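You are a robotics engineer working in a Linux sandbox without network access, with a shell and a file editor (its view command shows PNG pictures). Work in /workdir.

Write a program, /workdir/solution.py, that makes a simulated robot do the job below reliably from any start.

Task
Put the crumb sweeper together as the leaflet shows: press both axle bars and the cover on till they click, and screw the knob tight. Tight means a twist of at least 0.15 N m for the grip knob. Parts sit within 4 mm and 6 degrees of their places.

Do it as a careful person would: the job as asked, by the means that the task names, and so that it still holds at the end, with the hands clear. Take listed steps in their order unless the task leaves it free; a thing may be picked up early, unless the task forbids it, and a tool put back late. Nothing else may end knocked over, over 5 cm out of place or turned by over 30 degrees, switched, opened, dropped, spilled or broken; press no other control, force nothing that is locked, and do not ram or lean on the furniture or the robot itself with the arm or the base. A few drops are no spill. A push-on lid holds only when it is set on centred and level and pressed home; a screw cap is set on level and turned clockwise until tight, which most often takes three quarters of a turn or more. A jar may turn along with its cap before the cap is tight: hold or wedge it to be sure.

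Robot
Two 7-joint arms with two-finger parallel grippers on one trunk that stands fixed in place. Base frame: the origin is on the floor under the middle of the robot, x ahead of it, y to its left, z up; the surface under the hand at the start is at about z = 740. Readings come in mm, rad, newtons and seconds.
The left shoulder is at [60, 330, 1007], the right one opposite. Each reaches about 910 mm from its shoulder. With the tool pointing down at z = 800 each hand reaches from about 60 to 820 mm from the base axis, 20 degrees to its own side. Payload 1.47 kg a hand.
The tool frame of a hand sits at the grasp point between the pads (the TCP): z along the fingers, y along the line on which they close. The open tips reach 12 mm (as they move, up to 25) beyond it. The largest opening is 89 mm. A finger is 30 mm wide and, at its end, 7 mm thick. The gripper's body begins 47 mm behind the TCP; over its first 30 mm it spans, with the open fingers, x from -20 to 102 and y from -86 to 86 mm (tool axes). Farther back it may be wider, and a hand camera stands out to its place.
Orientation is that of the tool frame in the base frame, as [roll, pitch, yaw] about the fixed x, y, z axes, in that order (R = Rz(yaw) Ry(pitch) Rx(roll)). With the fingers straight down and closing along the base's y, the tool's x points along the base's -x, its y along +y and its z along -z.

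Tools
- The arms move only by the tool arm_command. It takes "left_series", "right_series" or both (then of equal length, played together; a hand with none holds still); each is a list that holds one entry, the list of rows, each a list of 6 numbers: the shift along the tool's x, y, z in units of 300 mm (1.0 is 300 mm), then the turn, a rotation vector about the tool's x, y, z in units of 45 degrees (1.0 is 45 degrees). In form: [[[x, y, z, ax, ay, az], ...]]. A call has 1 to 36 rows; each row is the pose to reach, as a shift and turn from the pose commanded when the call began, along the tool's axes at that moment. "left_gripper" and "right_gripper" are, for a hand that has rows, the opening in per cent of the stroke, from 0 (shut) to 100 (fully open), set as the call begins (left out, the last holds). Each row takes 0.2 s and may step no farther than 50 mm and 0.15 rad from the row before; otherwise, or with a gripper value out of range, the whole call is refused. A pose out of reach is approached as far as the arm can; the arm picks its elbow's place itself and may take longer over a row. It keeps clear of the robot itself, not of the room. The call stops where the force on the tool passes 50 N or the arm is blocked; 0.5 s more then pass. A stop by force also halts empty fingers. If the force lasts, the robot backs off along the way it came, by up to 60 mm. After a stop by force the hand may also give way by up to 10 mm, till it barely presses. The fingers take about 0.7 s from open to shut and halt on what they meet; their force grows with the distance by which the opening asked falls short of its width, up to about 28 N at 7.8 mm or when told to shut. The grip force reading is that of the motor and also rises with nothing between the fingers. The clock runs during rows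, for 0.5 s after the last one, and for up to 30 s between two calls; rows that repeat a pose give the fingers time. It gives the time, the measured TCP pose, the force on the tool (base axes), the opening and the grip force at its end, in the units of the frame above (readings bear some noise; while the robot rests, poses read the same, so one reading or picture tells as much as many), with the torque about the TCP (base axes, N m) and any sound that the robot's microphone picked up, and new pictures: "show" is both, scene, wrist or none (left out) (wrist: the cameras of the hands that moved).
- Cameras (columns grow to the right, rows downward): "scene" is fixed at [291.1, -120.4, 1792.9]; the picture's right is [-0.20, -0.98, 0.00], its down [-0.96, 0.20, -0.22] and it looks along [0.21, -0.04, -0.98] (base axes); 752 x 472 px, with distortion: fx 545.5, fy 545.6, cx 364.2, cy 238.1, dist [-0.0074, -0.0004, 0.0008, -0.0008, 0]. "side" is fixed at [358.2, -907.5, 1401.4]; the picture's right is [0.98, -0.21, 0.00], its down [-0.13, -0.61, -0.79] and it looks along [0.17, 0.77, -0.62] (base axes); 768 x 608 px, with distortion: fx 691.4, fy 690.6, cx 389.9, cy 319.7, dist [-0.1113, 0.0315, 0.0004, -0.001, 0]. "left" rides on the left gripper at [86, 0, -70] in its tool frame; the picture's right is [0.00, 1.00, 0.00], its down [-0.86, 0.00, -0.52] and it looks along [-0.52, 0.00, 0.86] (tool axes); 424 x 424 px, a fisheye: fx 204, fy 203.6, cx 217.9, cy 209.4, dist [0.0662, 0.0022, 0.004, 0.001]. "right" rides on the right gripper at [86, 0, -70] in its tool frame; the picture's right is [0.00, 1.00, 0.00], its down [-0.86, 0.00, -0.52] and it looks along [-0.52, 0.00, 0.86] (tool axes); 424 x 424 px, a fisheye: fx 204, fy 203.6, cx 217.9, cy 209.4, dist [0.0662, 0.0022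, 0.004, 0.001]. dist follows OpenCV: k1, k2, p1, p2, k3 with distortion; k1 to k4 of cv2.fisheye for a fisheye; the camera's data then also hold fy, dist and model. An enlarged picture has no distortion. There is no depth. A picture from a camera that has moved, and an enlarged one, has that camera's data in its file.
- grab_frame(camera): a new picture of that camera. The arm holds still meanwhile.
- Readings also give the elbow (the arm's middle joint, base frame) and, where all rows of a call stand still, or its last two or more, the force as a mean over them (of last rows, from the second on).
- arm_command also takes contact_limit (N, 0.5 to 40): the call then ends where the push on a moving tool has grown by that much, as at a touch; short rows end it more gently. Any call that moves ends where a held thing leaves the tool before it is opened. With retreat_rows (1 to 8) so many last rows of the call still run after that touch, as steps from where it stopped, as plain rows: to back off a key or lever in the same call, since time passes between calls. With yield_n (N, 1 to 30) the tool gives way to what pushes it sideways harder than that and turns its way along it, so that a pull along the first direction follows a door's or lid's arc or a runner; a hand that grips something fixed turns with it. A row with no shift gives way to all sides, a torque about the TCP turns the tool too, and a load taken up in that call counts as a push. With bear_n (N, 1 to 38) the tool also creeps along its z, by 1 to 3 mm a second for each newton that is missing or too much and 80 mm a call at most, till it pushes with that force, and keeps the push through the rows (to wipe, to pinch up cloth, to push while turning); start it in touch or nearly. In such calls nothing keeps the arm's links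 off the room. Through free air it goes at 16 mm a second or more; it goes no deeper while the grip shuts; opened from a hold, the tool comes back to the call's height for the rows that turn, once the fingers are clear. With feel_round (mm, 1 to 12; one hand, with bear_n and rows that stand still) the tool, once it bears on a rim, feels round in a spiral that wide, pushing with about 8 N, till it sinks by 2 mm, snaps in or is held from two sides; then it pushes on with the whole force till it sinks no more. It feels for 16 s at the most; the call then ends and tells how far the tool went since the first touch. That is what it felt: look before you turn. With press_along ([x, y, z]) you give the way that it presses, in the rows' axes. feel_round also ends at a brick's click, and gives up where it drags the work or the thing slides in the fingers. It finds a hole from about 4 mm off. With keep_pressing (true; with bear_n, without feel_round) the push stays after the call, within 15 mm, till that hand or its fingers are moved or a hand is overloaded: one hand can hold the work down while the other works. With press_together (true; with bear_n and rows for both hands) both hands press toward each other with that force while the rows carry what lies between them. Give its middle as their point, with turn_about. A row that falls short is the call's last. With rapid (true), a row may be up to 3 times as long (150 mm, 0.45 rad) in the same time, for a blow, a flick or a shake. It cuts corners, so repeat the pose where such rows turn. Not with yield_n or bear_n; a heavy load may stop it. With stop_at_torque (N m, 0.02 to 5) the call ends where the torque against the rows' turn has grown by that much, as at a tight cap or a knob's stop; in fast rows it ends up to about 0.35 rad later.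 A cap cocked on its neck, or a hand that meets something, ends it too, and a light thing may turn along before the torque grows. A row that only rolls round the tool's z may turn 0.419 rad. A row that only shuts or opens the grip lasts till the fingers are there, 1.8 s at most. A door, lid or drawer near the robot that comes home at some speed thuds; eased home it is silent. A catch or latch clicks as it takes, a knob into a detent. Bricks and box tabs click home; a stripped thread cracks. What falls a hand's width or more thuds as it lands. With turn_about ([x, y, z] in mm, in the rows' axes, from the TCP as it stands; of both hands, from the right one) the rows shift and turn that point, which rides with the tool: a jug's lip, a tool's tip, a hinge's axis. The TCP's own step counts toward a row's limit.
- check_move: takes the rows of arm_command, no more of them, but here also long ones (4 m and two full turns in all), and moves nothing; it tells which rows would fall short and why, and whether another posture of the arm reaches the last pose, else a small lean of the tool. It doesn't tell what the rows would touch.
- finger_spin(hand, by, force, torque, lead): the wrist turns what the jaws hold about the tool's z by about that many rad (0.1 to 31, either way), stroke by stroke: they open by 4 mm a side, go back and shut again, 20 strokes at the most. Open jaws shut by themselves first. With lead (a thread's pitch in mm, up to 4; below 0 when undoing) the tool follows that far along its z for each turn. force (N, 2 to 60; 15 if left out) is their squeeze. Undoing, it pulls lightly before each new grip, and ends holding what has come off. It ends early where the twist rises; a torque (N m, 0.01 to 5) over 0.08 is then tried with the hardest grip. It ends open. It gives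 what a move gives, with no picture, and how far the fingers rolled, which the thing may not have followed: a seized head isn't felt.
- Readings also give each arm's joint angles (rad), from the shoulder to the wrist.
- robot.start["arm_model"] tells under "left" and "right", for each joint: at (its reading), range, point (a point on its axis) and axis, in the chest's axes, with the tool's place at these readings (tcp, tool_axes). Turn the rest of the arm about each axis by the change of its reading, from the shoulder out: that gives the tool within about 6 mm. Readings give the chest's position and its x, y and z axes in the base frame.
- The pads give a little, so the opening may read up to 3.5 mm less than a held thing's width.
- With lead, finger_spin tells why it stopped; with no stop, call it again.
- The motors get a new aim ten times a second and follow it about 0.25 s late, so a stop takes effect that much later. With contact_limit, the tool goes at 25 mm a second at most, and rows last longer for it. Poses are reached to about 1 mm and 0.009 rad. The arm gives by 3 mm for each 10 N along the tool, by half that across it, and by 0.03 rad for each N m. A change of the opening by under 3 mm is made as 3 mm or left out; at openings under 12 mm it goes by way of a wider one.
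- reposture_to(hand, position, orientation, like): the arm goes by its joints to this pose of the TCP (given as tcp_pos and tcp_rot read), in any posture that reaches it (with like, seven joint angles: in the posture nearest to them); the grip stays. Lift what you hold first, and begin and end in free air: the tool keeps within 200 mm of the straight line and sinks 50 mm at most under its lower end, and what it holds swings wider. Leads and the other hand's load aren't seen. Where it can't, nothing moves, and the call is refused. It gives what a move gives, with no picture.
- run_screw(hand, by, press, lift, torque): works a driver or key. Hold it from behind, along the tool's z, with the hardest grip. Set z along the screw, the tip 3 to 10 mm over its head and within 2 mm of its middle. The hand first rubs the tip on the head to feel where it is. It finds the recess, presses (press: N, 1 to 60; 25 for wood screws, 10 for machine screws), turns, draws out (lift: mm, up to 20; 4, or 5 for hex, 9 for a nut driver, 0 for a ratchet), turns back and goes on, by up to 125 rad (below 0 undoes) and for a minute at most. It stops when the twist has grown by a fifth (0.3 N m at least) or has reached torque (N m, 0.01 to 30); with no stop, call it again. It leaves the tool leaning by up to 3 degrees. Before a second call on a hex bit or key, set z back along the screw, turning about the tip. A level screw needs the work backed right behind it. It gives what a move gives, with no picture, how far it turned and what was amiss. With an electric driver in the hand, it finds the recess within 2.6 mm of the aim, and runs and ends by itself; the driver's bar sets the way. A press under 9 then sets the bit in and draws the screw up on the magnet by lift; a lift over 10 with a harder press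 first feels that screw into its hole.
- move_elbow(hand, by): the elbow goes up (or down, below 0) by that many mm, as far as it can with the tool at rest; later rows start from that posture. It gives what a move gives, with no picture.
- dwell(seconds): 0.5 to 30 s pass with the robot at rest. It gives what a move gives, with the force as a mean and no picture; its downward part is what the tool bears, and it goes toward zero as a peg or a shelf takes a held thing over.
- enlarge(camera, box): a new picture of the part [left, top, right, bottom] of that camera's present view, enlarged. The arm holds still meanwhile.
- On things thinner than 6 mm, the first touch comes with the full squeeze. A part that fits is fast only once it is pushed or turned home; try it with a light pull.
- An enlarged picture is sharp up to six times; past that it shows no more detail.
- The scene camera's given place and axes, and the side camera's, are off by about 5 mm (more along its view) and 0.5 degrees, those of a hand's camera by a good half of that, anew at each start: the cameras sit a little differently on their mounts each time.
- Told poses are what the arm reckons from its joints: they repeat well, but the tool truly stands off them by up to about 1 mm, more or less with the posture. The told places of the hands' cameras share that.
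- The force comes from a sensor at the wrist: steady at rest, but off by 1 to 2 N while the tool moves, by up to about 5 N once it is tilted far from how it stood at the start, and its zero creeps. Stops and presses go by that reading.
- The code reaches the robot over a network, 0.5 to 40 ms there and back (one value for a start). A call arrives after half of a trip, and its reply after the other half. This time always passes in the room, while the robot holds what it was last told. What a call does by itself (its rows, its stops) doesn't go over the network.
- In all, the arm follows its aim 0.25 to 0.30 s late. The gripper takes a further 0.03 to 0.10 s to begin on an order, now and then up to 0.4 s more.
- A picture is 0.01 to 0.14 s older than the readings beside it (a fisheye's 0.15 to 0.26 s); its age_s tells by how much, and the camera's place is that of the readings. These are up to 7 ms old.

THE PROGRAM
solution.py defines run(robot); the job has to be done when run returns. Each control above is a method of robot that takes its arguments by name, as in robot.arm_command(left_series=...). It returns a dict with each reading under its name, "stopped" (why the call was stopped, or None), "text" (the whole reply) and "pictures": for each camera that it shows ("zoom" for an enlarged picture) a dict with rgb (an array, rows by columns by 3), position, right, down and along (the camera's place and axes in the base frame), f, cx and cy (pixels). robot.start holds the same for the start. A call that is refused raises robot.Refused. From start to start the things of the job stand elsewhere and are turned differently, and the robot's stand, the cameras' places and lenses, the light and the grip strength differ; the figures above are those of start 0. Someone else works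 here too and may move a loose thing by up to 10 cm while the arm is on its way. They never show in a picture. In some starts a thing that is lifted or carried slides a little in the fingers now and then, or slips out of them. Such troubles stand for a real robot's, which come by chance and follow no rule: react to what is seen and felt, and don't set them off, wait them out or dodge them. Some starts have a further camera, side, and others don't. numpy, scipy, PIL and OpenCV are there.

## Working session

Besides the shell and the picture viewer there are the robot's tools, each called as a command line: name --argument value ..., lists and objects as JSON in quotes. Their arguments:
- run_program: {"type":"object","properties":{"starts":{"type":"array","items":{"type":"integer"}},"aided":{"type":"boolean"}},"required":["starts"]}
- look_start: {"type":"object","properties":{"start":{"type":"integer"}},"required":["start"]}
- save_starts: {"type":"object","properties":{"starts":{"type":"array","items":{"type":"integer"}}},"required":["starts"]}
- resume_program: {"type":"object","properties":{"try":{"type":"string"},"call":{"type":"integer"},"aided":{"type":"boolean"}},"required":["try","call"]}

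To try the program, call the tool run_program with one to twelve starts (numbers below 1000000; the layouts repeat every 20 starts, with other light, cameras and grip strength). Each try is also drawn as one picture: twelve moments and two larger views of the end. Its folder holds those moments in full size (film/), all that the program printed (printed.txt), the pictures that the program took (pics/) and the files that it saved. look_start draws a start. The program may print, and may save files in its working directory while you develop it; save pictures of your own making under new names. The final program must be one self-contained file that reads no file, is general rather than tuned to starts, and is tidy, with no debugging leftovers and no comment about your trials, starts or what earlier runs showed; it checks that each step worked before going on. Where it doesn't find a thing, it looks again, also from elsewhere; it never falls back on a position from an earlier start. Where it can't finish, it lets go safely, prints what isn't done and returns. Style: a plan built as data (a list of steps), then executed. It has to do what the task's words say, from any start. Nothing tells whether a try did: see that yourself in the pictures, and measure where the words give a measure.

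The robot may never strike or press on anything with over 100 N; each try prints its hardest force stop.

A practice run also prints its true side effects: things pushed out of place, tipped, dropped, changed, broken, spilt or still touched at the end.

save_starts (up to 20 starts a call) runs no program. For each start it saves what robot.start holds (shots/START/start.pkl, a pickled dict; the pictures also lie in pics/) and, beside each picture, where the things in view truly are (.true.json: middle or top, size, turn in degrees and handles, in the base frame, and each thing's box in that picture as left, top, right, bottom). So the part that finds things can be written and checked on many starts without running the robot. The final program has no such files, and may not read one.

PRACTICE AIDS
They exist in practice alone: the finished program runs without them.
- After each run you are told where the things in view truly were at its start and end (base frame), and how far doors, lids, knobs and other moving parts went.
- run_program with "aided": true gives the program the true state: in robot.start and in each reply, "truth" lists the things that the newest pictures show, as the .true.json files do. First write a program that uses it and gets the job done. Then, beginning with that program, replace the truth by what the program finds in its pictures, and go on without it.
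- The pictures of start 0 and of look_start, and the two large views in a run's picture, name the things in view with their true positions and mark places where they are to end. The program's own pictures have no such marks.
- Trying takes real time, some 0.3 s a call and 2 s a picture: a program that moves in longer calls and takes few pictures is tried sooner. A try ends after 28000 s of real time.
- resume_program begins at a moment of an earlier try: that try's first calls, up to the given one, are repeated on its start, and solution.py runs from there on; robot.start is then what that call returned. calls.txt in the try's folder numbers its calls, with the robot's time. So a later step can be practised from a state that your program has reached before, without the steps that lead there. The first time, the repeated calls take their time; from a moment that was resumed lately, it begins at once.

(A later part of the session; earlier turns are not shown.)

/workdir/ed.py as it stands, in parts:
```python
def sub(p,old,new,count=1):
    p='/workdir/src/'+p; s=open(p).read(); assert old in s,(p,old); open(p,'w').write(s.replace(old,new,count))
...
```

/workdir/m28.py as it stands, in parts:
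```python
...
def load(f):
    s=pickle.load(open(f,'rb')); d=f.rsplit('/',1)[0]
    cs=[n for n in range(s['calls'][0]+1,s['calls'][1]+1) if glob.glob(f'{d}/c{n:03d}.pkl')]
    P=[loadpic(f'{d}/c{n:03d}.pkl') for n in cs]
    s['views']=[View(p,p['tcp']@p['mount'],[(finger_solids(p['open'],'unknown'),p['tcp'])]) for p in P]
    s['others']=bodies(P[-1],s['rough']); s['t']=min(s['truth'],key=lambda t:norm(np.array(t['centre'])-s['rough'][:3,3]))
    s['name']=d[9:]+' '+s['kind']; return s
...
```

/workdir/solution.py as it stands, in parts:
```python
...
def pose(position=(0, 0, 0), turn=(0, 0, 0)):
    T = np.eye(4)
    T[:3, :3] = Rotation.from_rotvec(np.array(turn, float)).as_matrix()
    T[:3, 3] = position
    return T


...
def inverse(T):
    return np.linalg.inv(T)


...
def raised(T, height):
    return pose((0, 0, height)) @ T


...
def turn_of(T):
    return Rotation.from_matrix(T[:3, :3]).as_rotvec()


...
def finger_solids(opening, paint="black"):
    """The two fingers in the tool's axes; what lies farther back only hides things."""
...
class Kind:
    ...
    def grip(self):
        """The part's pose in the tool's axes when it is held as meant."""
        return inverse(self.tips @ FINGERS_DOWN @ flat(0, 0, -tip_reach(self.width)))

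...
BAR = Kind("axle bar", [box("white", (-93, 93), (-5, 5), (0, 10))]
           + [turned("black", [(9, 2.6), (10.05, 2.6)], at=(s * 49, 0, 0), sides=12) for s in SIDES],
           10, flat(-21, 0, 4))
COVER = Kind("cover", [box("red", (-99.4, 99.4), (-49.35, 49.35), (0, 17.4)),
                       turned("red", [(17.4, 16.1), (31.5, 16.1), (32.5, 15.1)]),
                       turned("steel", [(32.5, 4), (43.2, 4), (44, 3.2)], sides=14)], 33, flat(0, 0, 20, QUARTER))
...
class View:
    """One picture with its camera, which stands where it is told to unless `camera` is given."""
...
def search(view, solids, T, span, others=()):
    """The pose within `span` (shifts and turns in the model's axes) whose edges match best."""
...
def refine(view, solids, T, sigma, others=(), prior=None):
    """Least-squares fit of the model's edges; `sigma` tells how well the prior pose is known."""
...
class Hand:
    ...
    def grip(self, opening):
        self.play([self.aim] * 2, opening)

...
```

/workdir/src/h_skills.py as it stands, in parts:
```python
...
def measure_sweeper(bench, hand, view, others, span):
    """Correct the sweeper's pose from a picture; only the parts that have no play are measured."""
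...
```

View /workdir/m199.png

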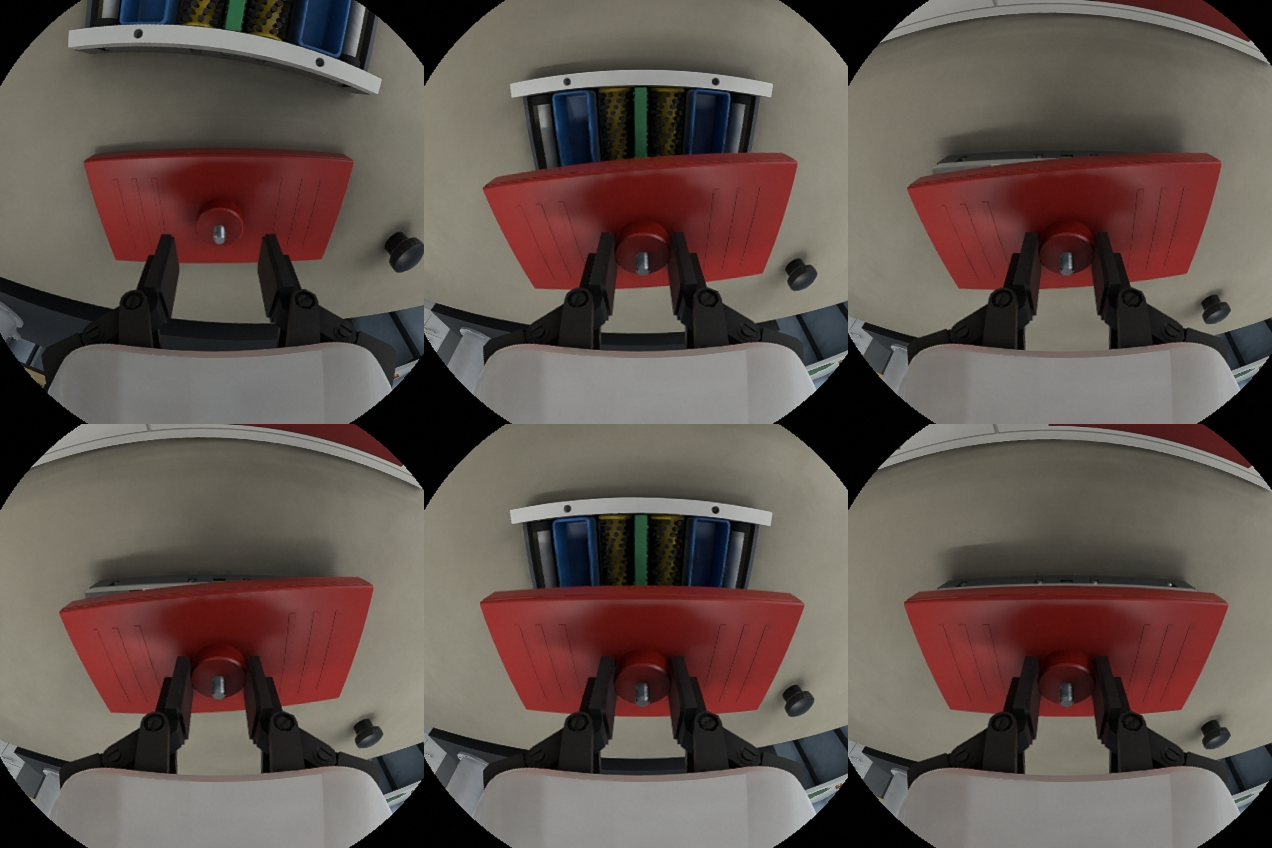

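```bash
cd /workdir; sed -n '/^class Hand/,/^def headroom/p' solution.py; cat ed.py; cat mk.sh final.sh
```

```text
class Hand:
    def __init__(self, robot, side):
        self.robot, self.side = robot, side
        self.mount, self.mount_support = CAMERA_MOUNT, 0.0
        self.table_z = TABLE_Z
        self.held, self.easy_joints, self.heard = None, None, []
        self.read(robot.start)
        self.aim = self.pose

    def read(self, reply):
        self.pose = np.eye(4)
        self.pose[:3, :3] = Rotation.from_euler("xyz", reply[self.side + "_tcp_rot"]).as_matrix()
        self.pose[:3, 3] = reply[self.side + "_tcp_pos"]
        self.force = np.array(reply[self.side + "_contact_force"], float)
        self.torque = np.array(reply[self.side + "_torque"], float)
        self.opening = reply[self.side + "_opening"]
        self.joints = np.array(reply[self.side + "_joint angles"], float)
        self.elbow = np.array(reply[self.side + "_elbow"], float)
        self.heard += re.findall("snap|pop", str(reply.get("heard")))
        return reply

    def play(self, poses, opening=None, **options):
        """Go through these poses; returns why the arm stopped early, or None."""
        for first in range(0, len(poses), 36):
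            batch = poses[first:first + 36]
            steps = [inverse(self.aim) @ T for T in batch]
            rows = [[*map(float, T[:3, 3] / 300), *map(float, turn_of(T) / (math.pi / 4))] for T in steps]
            arguments = {self.side + "_series": [rows], **options}
            if opening is not None:
                arguments[self.side + "_gripper"] = float(np.clip(100 * opening / STROKE, 0, 100))
            stopped = self.read(self.robot.arm_command(**arguments))["stopped"]
            off = inverse(batch[-1]) @ self.pose
            if stopped or norm(off[:3, 3]) > 2 or norm(turn_of(off)) > 0.03:
                self.aim = self.pose
            else:
                self.aim = batch[-1] @ pose(0.1 * off[:3, 3], 0.1 * turn_of(off))
            if stopped:
                return stopped
        return None

    def go(self, T, opening=None, step=45.0, rest=2, **options):
        return self.play(between(self.aim, T, step) + [T] * rest, opening, **options)

    def grip(self, opening):
        self.play([self.aim] * 2, opening)

    def settle(self, T):
        """Go to T as nearly as the arm can; it moves in whole millimetres."""
        self.go(T, step=10)
        miss = (T[:3, 3] - self.pose[:3, 3]) * (1, 1, 0)
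        if np.abs(miss).max() > 0.7:
            self.go(pose(np.round(miss) * (np.abs(miss) > 0.7)) @ self.aim)

    def lower(self, depth, limit=4.0, step=2.5):
        """Go straight down until something is touched; tells whether it was."""
        start = self.aim
        stopped = self.go(raised(start, -depth), step=step, rest=1, contact_limit=limit)
        self.aim = raised(start, self.aim[2, 3] - start[2, 3])
        return bool(stopped)

    def bear(self, force, rows=5):
        """Push along the fingers; returns the point near their tips at which the push is met."""
        start, before, twist = self.aim, self.force, self.torque
        self.play([start] * rows, bear_n=force)
        self.aim = raised(start, self.pose[2, 3] - start[2, 3] - GIVE * max(self.force[2], 0))
        push, tips = self.force - before, carry(self.pose, 28 * EZ)
        moment = 1000 * (self.torque - twist) - np.cross(tips - self.pose[:3, 3], push)
        return tips + np.cross(EZ, moment) / max(push[2], 1.0)

    def roll(self, angle, pace, **options):
        """Turn about the fingers' own axis; clockwise from above is positive."""
        start, turns = self.aim, np.linspace(0, angle, int(abs(angle) / pace) + 2)[1:]
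        stopped = self.play([start @ flat(0, 0, 0, turn) for turn in turns], **options)
        if "bear_n" in options and not stopped:
            self.aim = raised(start @ flat(0, 0, 0, angle), self.pose[2, 3] - start[2, 3] - GIVE * self.force[2])
        return stopped

    def rise(self, height, way=EZ):
        """Go up by so much from where the hand really is, also out of a push."""
        goal = pose(height * way) @ raised(self.aim, self.pose[2, 3] - self.aim[2, 3])
        if "left the tool" in str(self.go(goal, step=15, rest=1)):
            self.go(goal, step=15, rest=1)

    def route(self, T, height, step):
        """Up to `height`, across with the wrist turning the way that it can, and down to T."""
        A, B = (raised(U, max(0, height - U[2, 3])) for U in (self.aim, T))
        actual = self.joints[6] * (1 if self.side == "left" else -1)
        spin = wrist_turn(self.side, B) + bearing(self.side, B) - bearing(self.side, A)
        spin -= actual + wrap(wrist_turn(self.side, A) - actual)
        level = pose(turn=(0, 0, -spin)) @ B
        level[:3, 3] = B[:3, 3]
        n = max(len(between(A, level, step)), math.ceil((abs(spin) + norm(turn_of(inverse(A) @ level))) / 0.14))
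        across = []
        for i in range(1, n + 1):
            U = pose(turn=(0, 0, spin * i / n)) @ A @ pose(turn=turn_of(inverse(A) @ level) * i / n)
            U[:3, 3] = A[:3, 3] + (B[:3, 3] - A[:3, 3]) * i / n
            across.append(U)
        return between(self.aim, A, step) + across + between(B, T, step) + [T] * 2

    def is_at(self, T):
        off = inverse(T) @ self.pose
        return norm(off[:3, 3]) < 10 and norm(turn_of(off)) < 0.1

    def travel(self, T, height, opening=None):
        """Go to T by way of `height`; tells whether the hand got there."""
        return not self.play(self.route(T, height, 22 if self.held else 45), opening) and self.is_at(T)

    def park(self):
        """Go out of the way; an arm that has wound itself up goes back to its first parked posture."""
        T = PARKED[self.side]
        there = self.is_at(T) or self.travel(T, 920)
        if there and self.easy_joints is None:
            self.easy_joints = self.joints
        if not there or np.abs(self.joints - self.easy_joints).max() > 0.8:
            self.go(raised(levelled(self.aim), max(0, 950 - self.aim[2, 3])) @ FINGERS_DOWN)
            like = {} if self.easy_joints is None else {"like": self.easy_joints.tolist()}
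            self.read(self.robot.reposture_to(hand=self.side, position=T[:3, 3].tolist(), **like,
                                              orientation=Rotation.from_matrix(T[:3, :3]).as_euler("xyz").tolist()))
            self.aim = self.pose
        if not self.is_at(T):
            raise Setback(f"the {self.side} arm does not get out of the way")

    def look(self, calibrate=False):
        """A picture of the hand's camera; the empty fingers in it can tell how the camera is mounted."""
        picture = self.robot.grab_frame(camera=self.side)["pictures"][self.side]
        if calibrate and self.mount_support < 0.9:
            view, fingers = View(picture, self.pose @ CAMERA_MOUNT), finger_solids(self.opening)
            rough = search(view, fingers, self.pose, (10, 8, 10, 0, 0, 0))
            fit = refine(view, fingers, rough, np.array([5, 5, 5, 0.003, 0.003, 0.003]), prior=self.pose)
            if fit.support > self.mount_support:
                self.mount, self.mount_support = inverse(fit.pose) @ view.pose, fit.support
        return View(picture, self.pose @ self.mount, [(finger_solids(self.opening, "unknown"), self.pose)])

    def bulk(self):
        """Rough bodies of the arm, for what it hides from other cameras."""
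        bodies = [([box("unknown", (-50, 125), (-90, 90), (-300, 25))], self.pose)]
        for a, b in ((wrist_of(self.pose), self.elbow), (self.elbow, SHOULDERS[self.side])):
            swing = Rotation.align_vectors([unit(b - a)], [EZ])[0].as_rotvec()
            bodies.append(([turned("unknown", [(-60, 85), (norm(b - a) + 60, 85)], sides=8)], pose(a, swing)))
        return bodies


# ---------------------------------------------------------------- what is known of the table

Thing = namedtuple("Thing", "kind pose")
Held = namedtuple("Held", "kind grip width origin")

LOOKOUTS = [("left", 430, 220), ("right", 430, -360), ("right", 430, -80), ("left", 570, 180), ("right", 570, -300)]
TRAVEL_HEIGHT = TABLE_Z + 125
HAND_CORNERS = np.array([(x, s * y, z) for s in SIDES for x, y, z in
                         [(16, 30, 25), (-16, 30, 25), (20, 73, -47), (-20, 73, -47), (112, 28, -50),
                          (120, 28, -95), (55, 60, -150), (-55, 60, -150)]], float)
LEAFLET_LEAN = 0.55
EDGE_MARGIN = 40


def headroom(T):
def sub(p,old,new,count=1):
    p='/workdir/src/'+p; s=open(p).read(); assert old in s,(p,old); open(p,'w').write(s.replace(old,new,count))
def span(p,a,b,new):
    p='/workdir/src/'+p; s=open(p).read(); i=s.index(a); j=s.index(b,i) if b else len(s); open(p,'w').write(s[:i]+new+s[j:])
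#!/bin/bash
# development build: library parts + logging + experiment
cat src/*.py dx.py "$@" > solution.py; python3 -c "exec(open('solution.py').read())"
#!/bin/bash
python3 - <<'P'
import glob
parts=[open(f).read().strip('\n') for f in sorted(glob.glob('/workdir/src/*.py'))]
s='\n\n\n'.join(parts)+'\n'
assert '\n\n\n\n' not in s and max(map(len,s.split('\n')))<=120
open('/workdir/solution.py','w').write(s); exec(compile(s,'solution.py','exec'),{}); print(len(s.split('\n')),'lines')
P
```

```bash
cd /workdir; cat > chk199.py <<'E'
import json,sys,math,time
import numpy as np
from PIL import Image
import solution as S
print(S.COVER.grip())
def test(d,n,side):
    p=json.load(open(d+f'{n}_{side}.json')); p['rgb']=np.array(Image.open(d+f'{n}_{side}.png').convert('RGB'))
    v=S.View(p)
    tool=v.pose@S.inverse(S.CAMERA_MOUNT)
    v=S.View(p,None,[(S.finger_solids(28,'unknown'),tool)])
    T=tool@S.COVER.grip()
    out=[]
    for spin in (0,0.25):
        t=time.time()
        rough=S.search(v,S.COVER.solids,S.raised(T,-3),(4,4,0,0,0,spin))
        f=S.refine(v,S.COVER.solids,rough,np.array([3,3,2,0.001,0.001,0.03]))
        out.append((round(math.degrees(S.turn_of(S.inverse(T)@f.pose)[2]),2),round(f.support,2),round(time.time()-t,2)))
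    print(n,out)
for n in (284,287,293,299,306,312,318,347,350): test('runs/033_start199/pics/',n,'right')
E
python3 chk199.py; grep -n "def measure_held" -A10 src/*.py | head -14; grep -n "measure_sweeper(bench, hand, view, \[\], 6)" src/*.py
```

```text
[[ 2.22044605e-16  1.00000000e+00  0.00000000e+00  0.00000000e+00]
 [ 1.00000000e+00 -2.22044605e-16  1.22464680e-16 -2.44929360e-15]
 [ 1.22464680e-16 -2.71926215e-32 -1.00000000e+00  4.46300000e+01]
 [ 0.00000000e+00  0.00000000e+00  0.00000000e+00  1.00000000e+00]]
284 [(1.6, 0.31, 0.06), (4.88, 0.74, 0.34)]
287 [(1.09, 0.32, 0.06), (4.87, 0.78, 0.23)]
293 [(0.42, 0.35, 0.05), (4.88, 0.75, 0.23)]
299 [(0.84, 0.33, 0.05), (4.9, 0.75, 0.21)]
306 [(0.33, 0.3, 0.04), (4.9, 0.76, 0.19)]
312 [(0.47, 0.35, 0.04), (4.94, 0.73, 0.19)]
318 [(0.46, 0.36, 0.04), (4.95, 0.74, 0.2)]
347 [(-0.27, 0.75, 0.06), (-0.27, 0.75, 0.29)]
350 [(-0.26, 0.75, 0.08), (-0.26, 0.75, 0.27)]
src/h_skills.py:67:def measure_held(bench, hand, view):
src/h_skills.py-68-    """See how far the held part has sunk, or a bar has swung, in the fingers; returns it as a body."""
src/h_skills.py-69-    kind, others, T = hand.held.kind, bench.bodies_near(hand.pose), hand.pose @ hand.held.grip
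src/h_skills.py-70-    swing, spin = 0.12 * (kind is BAR), 0.03 if kind is COVER else 0.003
src/h_skills.py-71-    rough = search(view, kind.solids, raised(T, -3), (0, 0, 4, 0, swing, 0), others)
src/h_skills.py-72-    fit = refine(view, kind.solids, rough, np.array([0.15, 0.15, 2, 0.001, 0.001 + swing / 4, spin]), others)
src/h_skills.py-73-    if fit.support > 0.4:
src/h_skills.py-74-        hand.held = hand.held._replace(grip=inverse(hand.pose) @ fit.pose)
src/h_skills.py-75-    return kind.solids, hand.pose @ hand.held.grip
src/h_skills.py-76-
src/h_skills.py-77-
src/h_skills.py:389:    if not measure_sweeper(bench, hand, view, [], 6):
```

```bash
cd /workdir; python3 - <<'E'
from ed import *
sub('h_skills.py','''"""See how far the held part has sunk, or a bar has swung, in the fingers; returns it as a body."""''',
 '''"""See how far the held part has sunk in the fingers, a bar has swung or the cover has spun; returns its body."""''')
sub('h_skills.py','''    swing, spin = 0.12 * (kind is BAR), 0.03 if kind is COVER else 0.003
    rough = search(view, kind.solids, raised(T, -3), (0, 0, 4, 0, swing, 0), others)
    fit = refine(view, kind.solids, rough, np.array([0.15, 0.15, 2, 0.001, 0.001 + swing / 4, spin]), others)
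''','''    swing, spin = 0.12 * (kind is BAR), 0.22 * (kind is COVER)
    rough = search(view, kind.solids, raised(T, -3), (0, 0, 4, 0, swing, spin), others)
    sigma = np.array([0.15, 0.15, 2, 0.001, 0.001 + swing / 4, 0.003 + spin / 8])
    fit = refine(view, kind.solids, rough, sigma, others)
''')
sub('h_skills.py','''    if not measure_sweeper(bench, hand, view, [], 6):''','''    if not any(measure_sweeper(bench, hand, view, [], span) for span in (6, 30)):''')
E
./final.sh; diff final_v5.py solution.py; cp solution.py final_v6.py; rm -rf src_v6; cp -r src src_v6
```

```text
1684 lines
1016c1016
<     """See how far the held part has sunk, or a bar has swung, in the fingers; returns it as a body."""
---
>     """See how far the held part has sunk in the fingers, a bar has swung or the cover has spun; returns its body."""
1018,1020c1018,1021
<     swing, spin = 0.12 * (kind is BAR), 0.03 if kind is COVER else 0.003
<     rough = search(view, kind.solids, raised(T, -3), (0, 0, 4, 0, swing, 0), others)
<     fit = refine(view, kind.solids, rough, np.array([0.15, 0.15, 2, 0.001, 0.001 + swing / 4, spin]), others)
---
>     swing, spin = 0.12 * (kind is BAR), 0.22 * (kind is COVER)
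>     rough = search(view, kind.solids, raised(T, -3), (0, 0, 4, 0, swing, spin), others)
>     sigma = np.array([0.15, 0.15, 2, 0.001, 0.001 + swing / 4, 0.003 + spin / 8])
>     fit = refine(view, kind.solids, rough, sigma, others)
1337c1338
<     if not measure_sweeper(bench, hand, view, [], 6):
---
>     if not any(measure_sweeper(bench, hand, view, [], span) for span in (6, 30)):
```

run_program --starts '[199,156,180,181,182,183,184,185,186,187,188,189]'

```text
start 199: the program ran to its end; ended at 573 s after 372 calls; force stops 0; side effects: none; picture: runs/034_start199/film.png
truly, at the start (base frame, mm): sweeper chassis middle [564.0, -151.0, 754.0], turned 90.0 degrees; wheel axle middle [256.0, 107.0, 749.0], turned -1.0 degrees; brush roller middle [603.0, 15.0, 752.0], turned -29.0 degrees; crumb pan middle [694.0, 156.0, 752.0], turned 65.0 degrees; wheel axle middle [515.0, 77.0, 749.0], turned 157.0 degrees; brush roller middle [424.0, 225.0, 752.0], turned 83.0 degrees; crumb pan middle [549.0, 176.0, 752.0], turned 34.0 degrees; brush comb middle [395.0, 91.0, 751.0], turned 161.0 degrees; axle bar middle [318.0, -99.0, 745.0], turned -88.0 degrees; axle bar middle [267.0, -90.0, 745.0], turned -103.0 degrees; sweeper cover middle [413.0, -155.0, 762.0], turned 97.0 degrees; grip knob middle [391.0, -372.0, 757.0], turned -2.0 degrees; leaflet middle [808.0, -110.0, 873.0], turned -93.0 degrees
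truly, at the end (base frame, mm): sweeper chassis middle [574.0, -144.0, 754.0], turned 90.0 degrees; wheel axle middle [574.0, -67.0, 749.0], turned -89.0 degrees; brush roller middle [574.0, -126.0, 752.0], turned -90.0 degrees; crumb pan middle [575.0, -194.0, 755.0], turned 90.0 degrees; wheel axle middle [575.0, -222.0, 749.0], turned 91.0 degrees; brush roller middle [574.0, -164.0, 752.0], turned 90.0 degrees; crumb pan middle [574.0, -96.0, 755.0], turned 91.0 degrees; brush comb middle [574.0, -144.0, 758.0], turned 90.0 degrees; axle bar middle [615.0, -144.0, 765.0], turned -90.0 degrees; axle bar middle [533.0, -145.0, 765.0], turned -90.0 degrees; sweeper cover middle [574.0, -144.0, 778.0], turned 90.0 degrees; grip knob middle [574.0, -144.0, 806.0], turned 5.0 degrees; white dish middle [535.0, 745.0, 748.0], turned -90.0 degrees; toothpick pot middle [330.0, 815.0, 770.0], turned -90.0 degrees; tasting cup middle [305.0, -840.0, 757.0], turned -90.0 degrees; funnel lid middle [395.0, -850.0, 748.0], turned -90.0 degrees
The sweeper is put together and its knob is tight.

start 156: the program ran to its end; ended at 544 s after 357 calls; force stops 0; side effects: none; picture: runs/034_start156/film.png
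truly, at the start (base frame, mm): sweeper chassis middle [574.0, 1.0, 754.0], turned 162.0 degrees; wheel axle middle [264.0, -39.0, 749.0], turned 41.0 degrees; brush roller middle [503.0, 110.0, 752.0], turned -86.0 degrees; crumb pan middle [436.0, 294.0, 752.0], turned -113.0 degrees; wheel axle middle [541.0, 323.0, 749.0], turned 28.0 degrees; brush roller middle [657.0, 248.0, 752.0], turned -35.0 degrees; crumb pan middle [400.0, 72.0, 752.0], turned -96.0 degrees; brush comb middle [369.0, 143.0, 751.0], turned -94.0 degrees; axle bar middle [331.0, -20.0, 745.0], turned -90.0 degrees; axle bar middle [392.0, -110.0, 745.0], turned -101.0 degrees; sweeper cover middle [556.0, -221.0, 762.0], turned 139.0 degrees; grip knob middle [358.0, -373.0, 757.0], turned 23.0 degrees; leaflet middle [802.0, -90.0, 873.0], turned -89.0 degrees
truly, at the end (base frame, mm): sweeper chassis middle [579.0, 1.0, 754.0], turned 160.0 degrees; wheel axle middle [506.0, 28.0, 749.0], turned -20.0 degrees; brush roller middle [561.0, 8.0, 752.0], turned 160.0 degrees; crumb pan middle [532.0, 19.0, 755.0], turned 159.0 degrees; wheel axle middle [651.0, -25.0, 749.0], turned -20.0 degrees; brush roller middle [597.0, -5.0, 752.0], turned 160.0 degrees; crumb pan middle [625.0, -16.0, 755.0], turned 160.0 degrees; brush comb middle [579.0, 1.0, 758.0], turned 160.0 degrees; axle bar middle [565.0, -37.0, 765.0], turned -20.0 degrees; axle bar middle [593.0, 40.0, 765.0], turned -20.0 degrees; sweeper cover middle [579.0, 1.0, 778.0], turned 160.0 degrees; grip knob middle [579.0, 1.0, 806.0], turned 53.0 degrees; white dish middle [535.0, 745.0, 748.0], turned -90.0 degrees; toothpick pot middle [330.0, 815.0, 770.0], turned -90.0 degrees; tasting cup middle [305.0, -840.0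, 757.0], turned -90.0 degrees; funnel lid middle [395.0, -850.0, 748.0], turned -90.0 degrees
The sweeper is put together and its knob is tight.

start 180: the program ran to its end; ended at 552 s after 363 calls; force stops 0; side effects: none; picture: runs/034_start180/film.png
truly, at the start (base frame, mm): sweeper chassis middle [493.0, -165.0, 754.0], turned -91.0 degrees; wheel axle middle [690.0, 103.0, 749.0], turned -71.0 degrees; brush roller middle [585.0, -147.0, 752.0], turned 24.0 degrees; crumb pan middle [665.0, -32.0, 752.0], turned 97.0 degrees; wheel axle middle [425.0, 76.0, 749.0], turned 136.0 degrees; brush roller middle [350.0, -64.0, 752.0], turned 148.0 degrees; crumb pan middle [471.0, -18.0, 752.0], turned 61.0 degrees; brush comb middle [436.0, 179.0, 751.0], turned 179.0 degrees; axle bar middle [397.0, -250.0, 745.0], turned -95.0 degrees; axle bar middle [673.0, -215.0, 745.0], turned -84.0 degrees; sweeper cover middle [571.0, -444.0, 762.0], turned 131.0 degrees; grip knob middle [332.0, -155.0, 757.0], turned 62.0 degrees
truly, at the end (base frame, mm): sweeper chassis middle [500.0, -160.0, 754.0], turned -88.0 degrees; wheel axle middle [501.0, -237.0, 749.0], turned -88.0 degrees; brush roller middle [500.0, -179.0, 752.0], turned 92.0 degrees; crumb pan middle [500.0, -210.0, 755.0], turned 91.0 degrees; wheel axle middle [498.0, -83.0, 749.0], turned 92.0 degrees; brush roller middle [499.0, -141.0, 752.0], turned -88.0 degrees; crumb pan middle [499.0, -111.0, 755.0], turned 92.0 degrees; brush comb middle [500.0, -160.0, 758.0], turned 92.0 degrees; axle bar middle [459.0, -161.0, 765.0], turned -88.0 degrees; axle bar middle [541.0, -159.0, 765.0], turned -88.0 degrees; sweeper cover middle [500.0, -160.0, 778.0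], turned 92.0 degrees; grip knob middle [500.0, -160.0, 806.0], turned 24.0 degrees; toothpick pot middle [380.0, 665.0, 770.0], turned -90.0 degrees; white dish middle [585.0, 595.0, 748.0], turned -90.0 degrees
put in the axle bar: the axle bar is not where it was
The sweeper is put together and its knob is tight.

start 181: the program ran to its end; ended at 556 s after 361 calls; force stops 0; side effects: none; picture: runs/034_start181/film.png
truly, at the start (base frame, mm): sweeper chassis middle [415.0, -49.0, 754.0], turned -71.0 degrees; wheel axle middle [458.0, 155.0, 749.0], turned 63.0 degrees; brush roller middle [295.0, 134.0, 752.0], turned -39.0 degrees; crumb pan middle [556.0, 88.0, 752.0], turned 75.0 degrees; wheel axle middle [551.0, -114.0, 749.0], turned 31.0 degrees; brush roller middle [245.0, -43.0, 752.0], turned -4.0 degrees; crumb pan middle [576.0, 221.0, 752.0], turned -24.0 degrees; brush comb middle [342.0, 218.0, 751.0], turned -96.0 degrees; axle bar middle [610.0, -135.0, 745.0], turned 85.0 degrees; axle bar middle [295.0, -39.0, 745.0], turned -95.0 degrees; sweeper cover middle [513.0, -357.0, 762.0], turned -42.0 degrees; grip knob middle [342.0, -320.0, 757.0], turned -69.0 degrees; leaflet middle [787.0, -132.0, 873.0], turned -91.0 degrees
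truly, at the end (base frame, mm): sweeper chassis middle [422.0, -52.0, 754.0], turned -68.0 degrees; wheel axle middle [394.0, 20.0, 749.0], turned 111.0 degrees; brush roller middle [428.0, -70.0, 752.0], turned 112.0 degrees; crumb pan middle [404.0, -6.0, 755.0], turned 112.0 degrees; wheel axle middle [450.0, -124.0, 749.0], turned 112.0 degrees; brush roller middle [415.0, -35.0, 752.0], turned 111.0 degrees; crumb pan middle [439.0, -98.0, 755.0], turned -68.0 degrees; brush comb middle [422.0, -52.0, 758.0], turned -68.0 degrees; axle bar middle [460.0, -37.0, 765.0], turned 112.0 degrees; axle bar middle [384.0, -67.0, 765.0], turned -69.0 degrees; sweeper cover middle [422.0, -52.0, 778.0], turned -68.0 degrees; grip knob middle [422.0, -52.0, 806.0], turned -44.0 degrees; white dish middle [535.0, 695.0, 748.0], turned -90.0 degrees
The sweeper is put together and its knob is tight.

start 182: the program ran to its end; ended at 545 s after 359 calls; force stops 0; side effects: none; picture: runs/034_start182/film.png
truly, at the start (base frame, mm): sweeper chassis middle [495.0, 13.0, 754.0], turned -88.0 degrees; wheel axle middle [615.0, -41.0, 749.0], turned -54.0 degrees; brush roller middle [348.0, 329.0, 752.0], turned -109.0 degrees; crumb pan middle [631.0, 275.0, 752.0], turned -97.0 degrees; wheel axle middle [353.0, 255.0, 749.0], turned -118.0 degrees; brush roller middle [632.0, 43.0, 752.0], turned 85.0 degrees; crumb pan middle [461.0, 224.0, 752.0], turned -24.0 degrees; brush comb middle [444.0, 320.0, 751.0], turned 159.0 degrees; axle bar middle [289.0, 39.0, 745.0], turned -82.0 degrees; axle bar middle [343.0, 35.0, 745.0], turned -96.0 degrees; sweeper cover middle [498.0, -217.0, 762.0], turned 173.0 degrees; grip knob middle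 [323.0, -193.0, 757.0], turned -155.0 degrees; leaflet middle [802.0, 39.0, 873.0], turned -93.0 degrees
truly, at the end (base frame, mm): sweeper chassis middle [503.0, 15.0, 754.0], turned -89.0 degrees; wheel axle middle [505.0, -62.0, 749.0], turned 91.0 degrees; brush roller middle [503.0, 34.0, 752.0], turned -89.0 degrees; crumb pan middle [504.0, -34.0, 755.0], turned -89.0 degrees; wheel axle middle [502.0, 92.0, 749.0], turned -89.0 degrees; brush roller middle [504.0, -4.0, 752.0], turned -89.0 degrees; crumb pan middle [502.0, 64.0, 755.0], turned -89.0 degrees; brush comb middle [503.0, 15.0, 758.0], turned 91.0 degrees; axle bar middle [462.0, 15.0, 765.0], turned -89.0 degrees; axle bar middle [544.0, 16.0, 765.0], turned -89.0 degrees; sweeper cover middle [503.0, 15.0, 778.0], turned 91.0 degrees; grip knob middle [503.0, 15.0, 806.0], turned -146.0 degrees; tasting cup middle [355.0, -790.0, 757.0], turned -90.0 degrees; funnel lid middle [445.0, -800.0, 748.0], turned -90.0 degrees; tasting cup middle [355.0, -865.0, 757.0], turned -90.0 degrees; white dish middle [585.0, 795.0, 748.0], turned -90.0 degrees
The sweeper is put together and its knob is tight.

start 183: the program ran to its end; ended at 584 s after 381 calls; force stops 0; side effects: none; picture: runs/034_start183/film.png
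truly, at the start (base frame, mm): sweeper chassis middle [529.0, -31.0, 754.0], turned -23.0 degrees; wheel axle middle [444.0, 115.0, 749.0], turned -111.0 degrees; brush roller middle [406.0, 213.0, 752.0], turned 38.0 degrees; crumb pan middle [701.0, 230.0, 752.0], turned 83.0 degrees; wheel axle middle [553.0, 301.0, 749.0], turned 178.0 degrees; brush roller middle [733.0, 64.0, 752.0], turned -15.0 degrees; crumb pan middle [706.0, -66.0, 752.0], turned -164.0 degrees; brush comb middle [672.0, 74.0, 751.0], turned -168.0 degrees; axle bar middle [373.0, -215.0, 745.0], turned 91.0 degrees; axle bar middle [335.0, 85.0, 745.0], turned 96.0 degrees; sweeper cover middle [553.0, -375.0, 762.0], turned 69.0 degrees; grip knob middle [596.0, -194.0, 757.0], turned 94.0 degrees
truly, at the end (base frame, mm): sweeper chassis middle [535.0, -26.0, 754.0], turned -23.0 degrees; wheel axle middle [464.0, 4.0, 749.0], turned -23.0 degrees; brush roller middle [518.0, -19.0, 752.0], turned -23.0 degrees; crumb pan middle [490.0, -8.0, 755.0], turned -23.0 degrees; wheel axle middle [607.0, -57.0, 749.0], turned 157.0 degrees; brush roller middle [553.0, -34.0, 752.0], turned -23.0 degrees; crumb pan middle [581.0, -46.0, 755.0], turned 157.0 degrees; brush comb middle [535.0, -27.0, 758.0], turned 157.0 degrees; axle bar middle [551.0, 12.0, 765.0], turned -23.0 degrees; axle bar middle [519.0, -64.0, 765.0], turned -23.0 degrees; sweeper cover middle [535.0, -26.0, 778.0], turned 157.0 degrees; grip knob middle [535.0, -26.0, 806.0], turned 121.0 degrees; toothpick pot middle [430.0, 815.0, 770.0], turned -90.0 degrees; tasting cup middle [405.0, -840.0, 757.0], turned -90.0 degrees; white dish middle [635.0, 745.0, 748.0], turned -90.0 degrees; funnel lid middle [495.0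, -850.0, 748.0], turned -90.0 degrees
put in the wheel axle: the wheel axle is not where it was
put in the crumb pan: the crumb pan is not where it was
The sweeper is put together and its knob is tight.

start 184: the program ran to its end; ended at 551 s after 357 calls; force stops 0; side effects: none; picture: runs/034_start184/film.png
truly, at the start (base frame, mm): sweeper chassis middle [506.0, -28.0, 754.0], turned -111.0 degrees; wheel axle middle [482.0, 149.0, 749.0], turned -10.0 degrees; brush roller middle [370.0, -216.0, 752.0], turned 159.0 degrees; crumb pan middle [695.0, 201.0, 752.0], turned 34.0 degrees; wheel axle middle [385.0, 252.0, 749.0], turned -20.0 degrees; brush roller middle [557.0, 235.0, 752.0], turned 84.0 degrees; crumb pan middle [625.0, 126.0, 752.0], turned -17.0 degrees; brush comb middle [507.0, 356.0, 751.0], turned 50.0 degrees; axle bar middle [346.0, 13.0, 745.0], turned 93.0 degrees; axle bar middle [394.0, -20.0, 745.0], turned -81.0 degrees; sweeper cover middle [495.0, -358.0, 762.0], turned 102.0 degrees; grip knob middle [637.0, -87.0, 757.0], turned 135.0 degrees
truly, at the end (base frame, mm): sweeper chassis middle [513.0, -27.0, 754.0], turned -109.0 degrees; wheel axle middle [539.0, 45.0, 749.0], turned -109.0 degrees; brush roller middle [520.0, -9.0, 752.0], turned 71.0 degrees; crumb pan middle [496.0, -74.0, 755.0], turned 71.0 degrees; wheel axle middle [488.0, -100.0, 749.0], turned -109.0 degrees; brush roller middle [506.0, -45.0, 752.0], turned 71.0 degrees; crumb pan middle [529.0, 19.0, 755.0], turned 71.0 degrees; brush comb middle [513.0, -27.0, 758.0], turned 71.0 degrees; axle bar middle [552.0, -41.0, 765.0], turned 71.0 degrees; axle bar middle [474.0, -14.0, 765.0], turned -109.0 degrees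; sweeper cover middle [513.0, -27.0, 778.0], turned 71.0 degrees; grip knob middle [513.0, -27.0, 806.0], turned 120.0 degrees; tasting cup middle [405.0, -840.0, 757.0], turned -90.0 degrees; white dish middle [635.0, 745.0, 748.0], turned -90.0 degrees; funnel lid middle [495.0, -850.0, 748.0], turned -90.0 degrees
The sweeper is put together and its knob is tight.

start 185: the program ran to its end; ended at 575 s after 366 calls; force stops 0; side effects: none; picture: runs/034_start185/film.png
truly, at the start (base frame, mm): sweeper chassis middle [540.0, -150.0, 754.0], turned -90.0 degrees; wheel axle middle [425.0, -53.0, 749.0], turned -162.0 degrees; brush roller middle [412.0, -196.0, 752.0], turned -28.0 degrees; crumb pan middle [662.0, 58.0, 752.0], turned 103.0 degrees; wheel axle middle [616.0, 157.0, 749.0], turned -86.0 degrees; brush roller middle [368.0, 63.0, 752.0], turned 67.0 degrees; crumb pan middle [590.0, 36.0, 752.0], turned 6.0 degrees; brush comb middle [410.0, 176.0, 751.0], turned -127.0 degrees; axle bar middle [654.0, -145.0, 745.0], turned -108.0 degrees; axle bar middle [499.0, 77.0, 745.0], turned 102.0 degrees; sweeper cover middle [658.0, -438.0, 762.0], turned -92.0 degrees; grip knob middle [553.0, -412.0, 757.0], turned -174.0 degrees
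truly, at the end (base frame, mm): sweeper chassis middle [547.0, -145.0, 754.0], turned -84.0 degrees; wheel axle middle [554.0, -222.0, 749.0], turned 96.0 degrees; brush roller middle [545.0, -126.0, 752.0], turned -85.0 degrees; crumb pan middle [552.0, -195.0, 755.0], turned 96.0 degrees; wheel axle middle [540.0, -68.0, 749.0], turned -84.0 degrees; brush roller middle [549.0, -164.0, 752.0], turned 96.0 degrees; crumb pan middle [542.0, -97.0, 755.0], turned -84.0 degrees; brush comb middle [546.0, -145.0, 758.0], turned 96.0 degrees; axle bar middle [588.0, -141.0, 765.0], turned -84.0 degrees; axle bar middle [506.0, -149.0, 765.0], turned 96.0 degrees; sweeper cover middle [547.0, -145.0, 778.0], turned -84.0 degrees; grip knob middle [547.0, -145.0, 806.0], turned -166.0 degrees; toothpick pot middle [430.0, 715.0, 770.0], turned -90.0 degrees; soy sauce cruet middle [470.0, 800.0, 783.0], turned -90.0 degrees; white dish middle [635.0, 645.0, 748.0], turned -90.0 degrees; vinegar cruet middle [560.0, 795.0, 783.0], turned -90.0 degrees
The sweeper is put together and its knob is tight.

start 186: the program ran to its end; ended at 617 s after 392 calls; force stops 0; side effects: none; picture: runs/034_start186/film.png
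truly, at the start (base frame, mm): sweeper chassis middle [381.0, -76.0, 754.0], turned 112.0 degrees; wheel axle middle [270.0, 214.0, 749.0], turned -67.0 degrees; brush roller middle [346.0, 143.0, 752.0], turned 88.0 degrees; crumb pan middle [628.0, -26.0, 752.0], turned 26.0 degrees; wheel axle middle [462.0, 139.0, 749.0], turned 82.0 degrees; brush roller middle [525.0, 37.0, 752.0], turned 137.0 degrees; crumb pan middle [431.0, 187.0, 752.0], turned -92.0 degrees; brush comb middle [456.0, 345.0, 751.0], turned 63.0 degrees; axle bar middle [368.0, 78.0, 745.0], turned -168.0 degrees; axle bar middle [275.0, -178.0, 745.0], turned -92.0 degrees; sweeper cover middle [538.0, -361.0, 762.0], turned 46.0 degrees; grip knob middle [387.0, -377.0, 757.0], turned -105.0 degrees
truly, at the end (base frame, mm): sweeper chassis middle [385.0, -80.0, 754.0], turned 110.0 degrees; wheel axle middle [359.0, -8.0, 749.0], turned -70.0 degrees; brush roller middle [392.0, -98.0, 752.0], turned 110.0 degrees; crumb pan middle [402.0, -127.0, 755.0], turned 110.0 degrees; wheel axle middle [412.0, -152.0, 749.0], turned 110.0 degrees; brush roller middle [379.0, -62.0, 752.0], turned 110.0 degrees; crumb pan middle [368.0, -35.0, 755.0], turned -69.0 degrees; brush comb middle [384.0, -80.0, 758.0], turned 110.0 degrees; axle bar middle [424.0, -66.0, 765.0], turned 110.0 degrees; axle bar middle [347.0, -94.0, 765.0], turned -70.0 degrees; sweeper cover middle [385.0, -80.0, 778.0], turned 110.0 degrees; grip knob middle [385.0, -80.0, 806.0], turned -80.0 degrees; white dish middle [535.0, 745.0, 748.0], turned -90.0 degrees; toothpick pot middle [330.0, 815.0, 770.0], turned -90.0 degrees; tasting cup middle [305.0, -840.0, 757.0], turned -90.0 degrees; funnel lid middle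 [395.0, -850.0, 748.0], turned -90.0 degrees
put in the cover: the cover has slipped
The sweeper is put together and its knob is tight.

start 187: the program ran to its end; ended at 607 s after 387 calls; force stops 0; side effects: none; picture: runs/034_start187/film.png
truly, at the start (base frame, mm): sweeper chassis middle [510.0, 26.0, 754.0], turned 180.0 degrees; wheel axle middle [386.0, 189.0, 749.0], turned -126.0 degrees; brush roller middle [593.0, 123.0, 752.0], turned -90.0 degrees; crumb pan middle [690.0, 283.0, 752.0], turned -25.0 degrees; wheel axle middle [581.0, 251.0, 749.0], turned -52.0 degrees; brush roller middle [439.0, 368.0, 752.0], turned -141.0 degrees; crumb pan middle [571.0, -81.0, 752.0], turned 45.0 degrees; brush comb middle [566.0, 378.0, 751.0], turned 53.0 degrees; axle bar middle [377.0, -17.0, 745.0], turned -89.0 degrees; axle bar middle [319.0, 10.0, 745.0], turned -90.0 degrees; sweeper cover middle [589.0, -239.0, 762.0], turned 157.0 degrees; grip knob middle [340.0, -212.0, 757.0], turned 92.0 degrees
truly, at the end (base frame, mm): sweeper chassis middle [518.0, 27.0, 754.0], turned 178.0 degrees; wheel axle middle [596.0, 24.0, 749.0], turned 178.0 degrees; brush roller middle [537.0, 26.0, 752.0], turned 178.0 degrees; crumb pan middle [468.0, 28.0, 755.0], turned 178.0 degrees; wheel axle middle [441.0, 29.0, 749.0], turned 178.0 degrees; brush roller middle [499.0, 27.0, 752.0], turned 178.0 degrees; crumb pan middle [567.0, 25.0, 755.0], turned -2.0 degrees; brush comb middle [518.0, 27.0, 758.0], turned -2.0 degrees; axle bar middle [517.0, -14.0, 765.0], turned -2.0 degrees; axle bar middle [520.0, 68.0, 765.0], turned -2.0 degrees; sweeper cover middle [518.0, 27.0, 778.0], turned 178.0 degrees; grip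 knob middle [518.0, 27.0, 806.0], turned 100.0 degrees; tasting cup middle [355.0, -790.0, 757.0], turned -90.0 degrees; funnel lid middle [445.0, -800.0, 748.0], turned -90.0 degrees; filter disc middle [540.0, -805.0, 767.0], turned -90.0 degrees; toothpick pot middle [380.0, 865.0, 770.0], turned -90.0 degrees
put in the brush roller: the brush roller has slipped
put in the brush roller: the brush roller has slipped
The sweeper is put together and its knob is tight.

start 188: the program ran to its end; ended at 627 s after 412 calls; force stops 0; side effects: none; picture: runs/034_start188/film.png
truly, at the start (base frame, mm): sweeper chassis middle [552.0, -123.0, 754.0], turned -93.0 degrees; wheel axle middle [391.0, 29.0, 749.0], turned 166.0 degrees; brush roller middle [677.0, -208.0, 752.0], turned -139.0 degrees; crumb pan middle [700.0, -67.0, 752.0], turned 106.0 degrees; wheel axle middle [413.0, 141.0, 749.0], turned -67.0 degrees; brush roller middle [569.0, 171.0, 752.0], turned -80.0 degrees; crumb pan middle [736.0, 50.0, 752.0], turned 14.0 degrees; brush comb middle [658.0, 35.0, 751.0], turned -133.0 degrees; axle bar middle [377.0, -118.0, 745.0], turned -120.0 degrees; axle bar middle [453.0, -182.0, 745.0], turned 91.0 degrees; sweeper cover middle [531.0, -412.0, 762.0], turned -80.0 degrees; grip knob middle [361.0, -249.0, 757.0], turned -5.0 degrees; leaflet middle [885.0, -209.0, 873.0], turned -92.0 degrees
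truly, at the end (base frame, mm): sweeper chassis middle [561.0, -118.0, 754.0], turned -90.0 degrees; wheel axle middle [561.0, -41.0, 749.0], turned 90.0 degrees; brush roller middle [560.0, -99.0, 752.0], turned -90.0 degrees; crumb pan middle [560.0, -69.0, 755.0], turned 89.0 degrees; wheel axle middle [559.0, -195.0, 749.0], turned -90.0 degrees; brush roller middle [560.0, -137.0, 752.0], turned -91.0 degrees; crumb pan middle [559.0, -168.0, 755.0], turned 90.0 degrees; brush comb middle [560.0, -118.0, 758.0], turned -90.0 degrees; axle bar middle [520.0, -118.0, 765.0], turned -90.0 degrees; axle bar middle [602.0, -118.0, 765.0], turned 90.0 degrees; sweeper cover middle [561.0, -118.0, 778.0], turned -90.0 degrees; grip knob middle [561.0, -118.0, 806.0], turned 38.0 degrees; white dish middle [635.0, 695.0, 748.0], turned -90.0 degrees; vinegar cruet middle [560.0, 845.0, 783.0], turned -90.0 degrees; tasting cup middle [405.0, -890.0, 757.0], turned -90.0 degrees
put in the brush roller: the brush roller has slipped
The sweeper is put together and its knob is tight.

start 189: the program ran to its end; ended at 556 s after 361 calls; force stops 0; side effects: none; picture: runs/034_start189/film.png
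truly, at the start (base frame, mm): sweeper chassis middle [428.0, -85.0, 754.0], turned -97.0 degrees; wheel axle middle [406.0, 315.0, 749.0], turned -138.0 degrees; brush roller middle [584.0, -73.0, 752.0], turned -58.0 degrees; crumb pan middle [583.0, 293.0, 752.0], turned -59.0 degrees; wheel axle middle [343.0, 94.0, 749.0], turned 160.0 degrees; brush roller middle [477.0, 141.0, 752.0], turned 10.0 degrees; crumb pan middle [568.0, 159.0, 752.0], turned -83.0 degrees; brush comb middle [409.0, 132.0, 751.0], turned -167.0 degrees; axle bar middle [339.0, -83.0, 745.0], turned -83.0 degrees; axle bar middle [278.0, -13.0, 745.0], turned 93.0 degrees; sweeper cover middle [511.0, -363.0, 762.0], turned 61.0 degrees; grip knob middle [563.0, -191.0, 757.0], turned -95.0 degrees; leaflet middle [804.0, -7.0, 873.0], turned -84.0 degrees
truly, at the end (base frame, mm): sweeper chassis middle [435.0, -88.0, 754.0], turned -100.0 degrees; wheel axle middle [421.0, -164.0, 749.0], turned -100.0 degrees; brush roller middle [432.0, -106.0, 752.0], turned -100.0 degrees; crumb pan middle [427.0, -137.0, 755.0], turned -100.0 degrees; wheel axle middle [449.0, -11.0, 749.0], turned 80.0 degrees; brush roller middle [438.0, -69.0, 752.0], turned 80.0 degrees; crumb pan middle [444.0, -38.0, 755.0], turned -100.0 degrees; brush comb middle [435.0, -88.0, 758.0], turned -100.0 degrees; axle bar middle [395.0, -80.0, 765.0], turned -100.0 degrees; axle bar middle [475.0, -95.0, 765.0], turned 80.0 degrees; sweeper cover middle [435.0, -88.0, 778.0], turned 80.0 degrees; grip knob middle [435.0, -88.0, 806.0], turned -64.0 degrees; white dish middle [535.0, 745.0, 748.0], turned -90.0 degrees; toothpick pot middle [330.0, 815.0, 770.0], turned -90.0 degrees; tasting cup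 middle [305.0, -840.0, 757.0], turned -90.0 degrees; funnel lid middle [395.0, -850.0, 748.0], turned -90.0 degrees
The sweeper is put together and its knob is tight.
```

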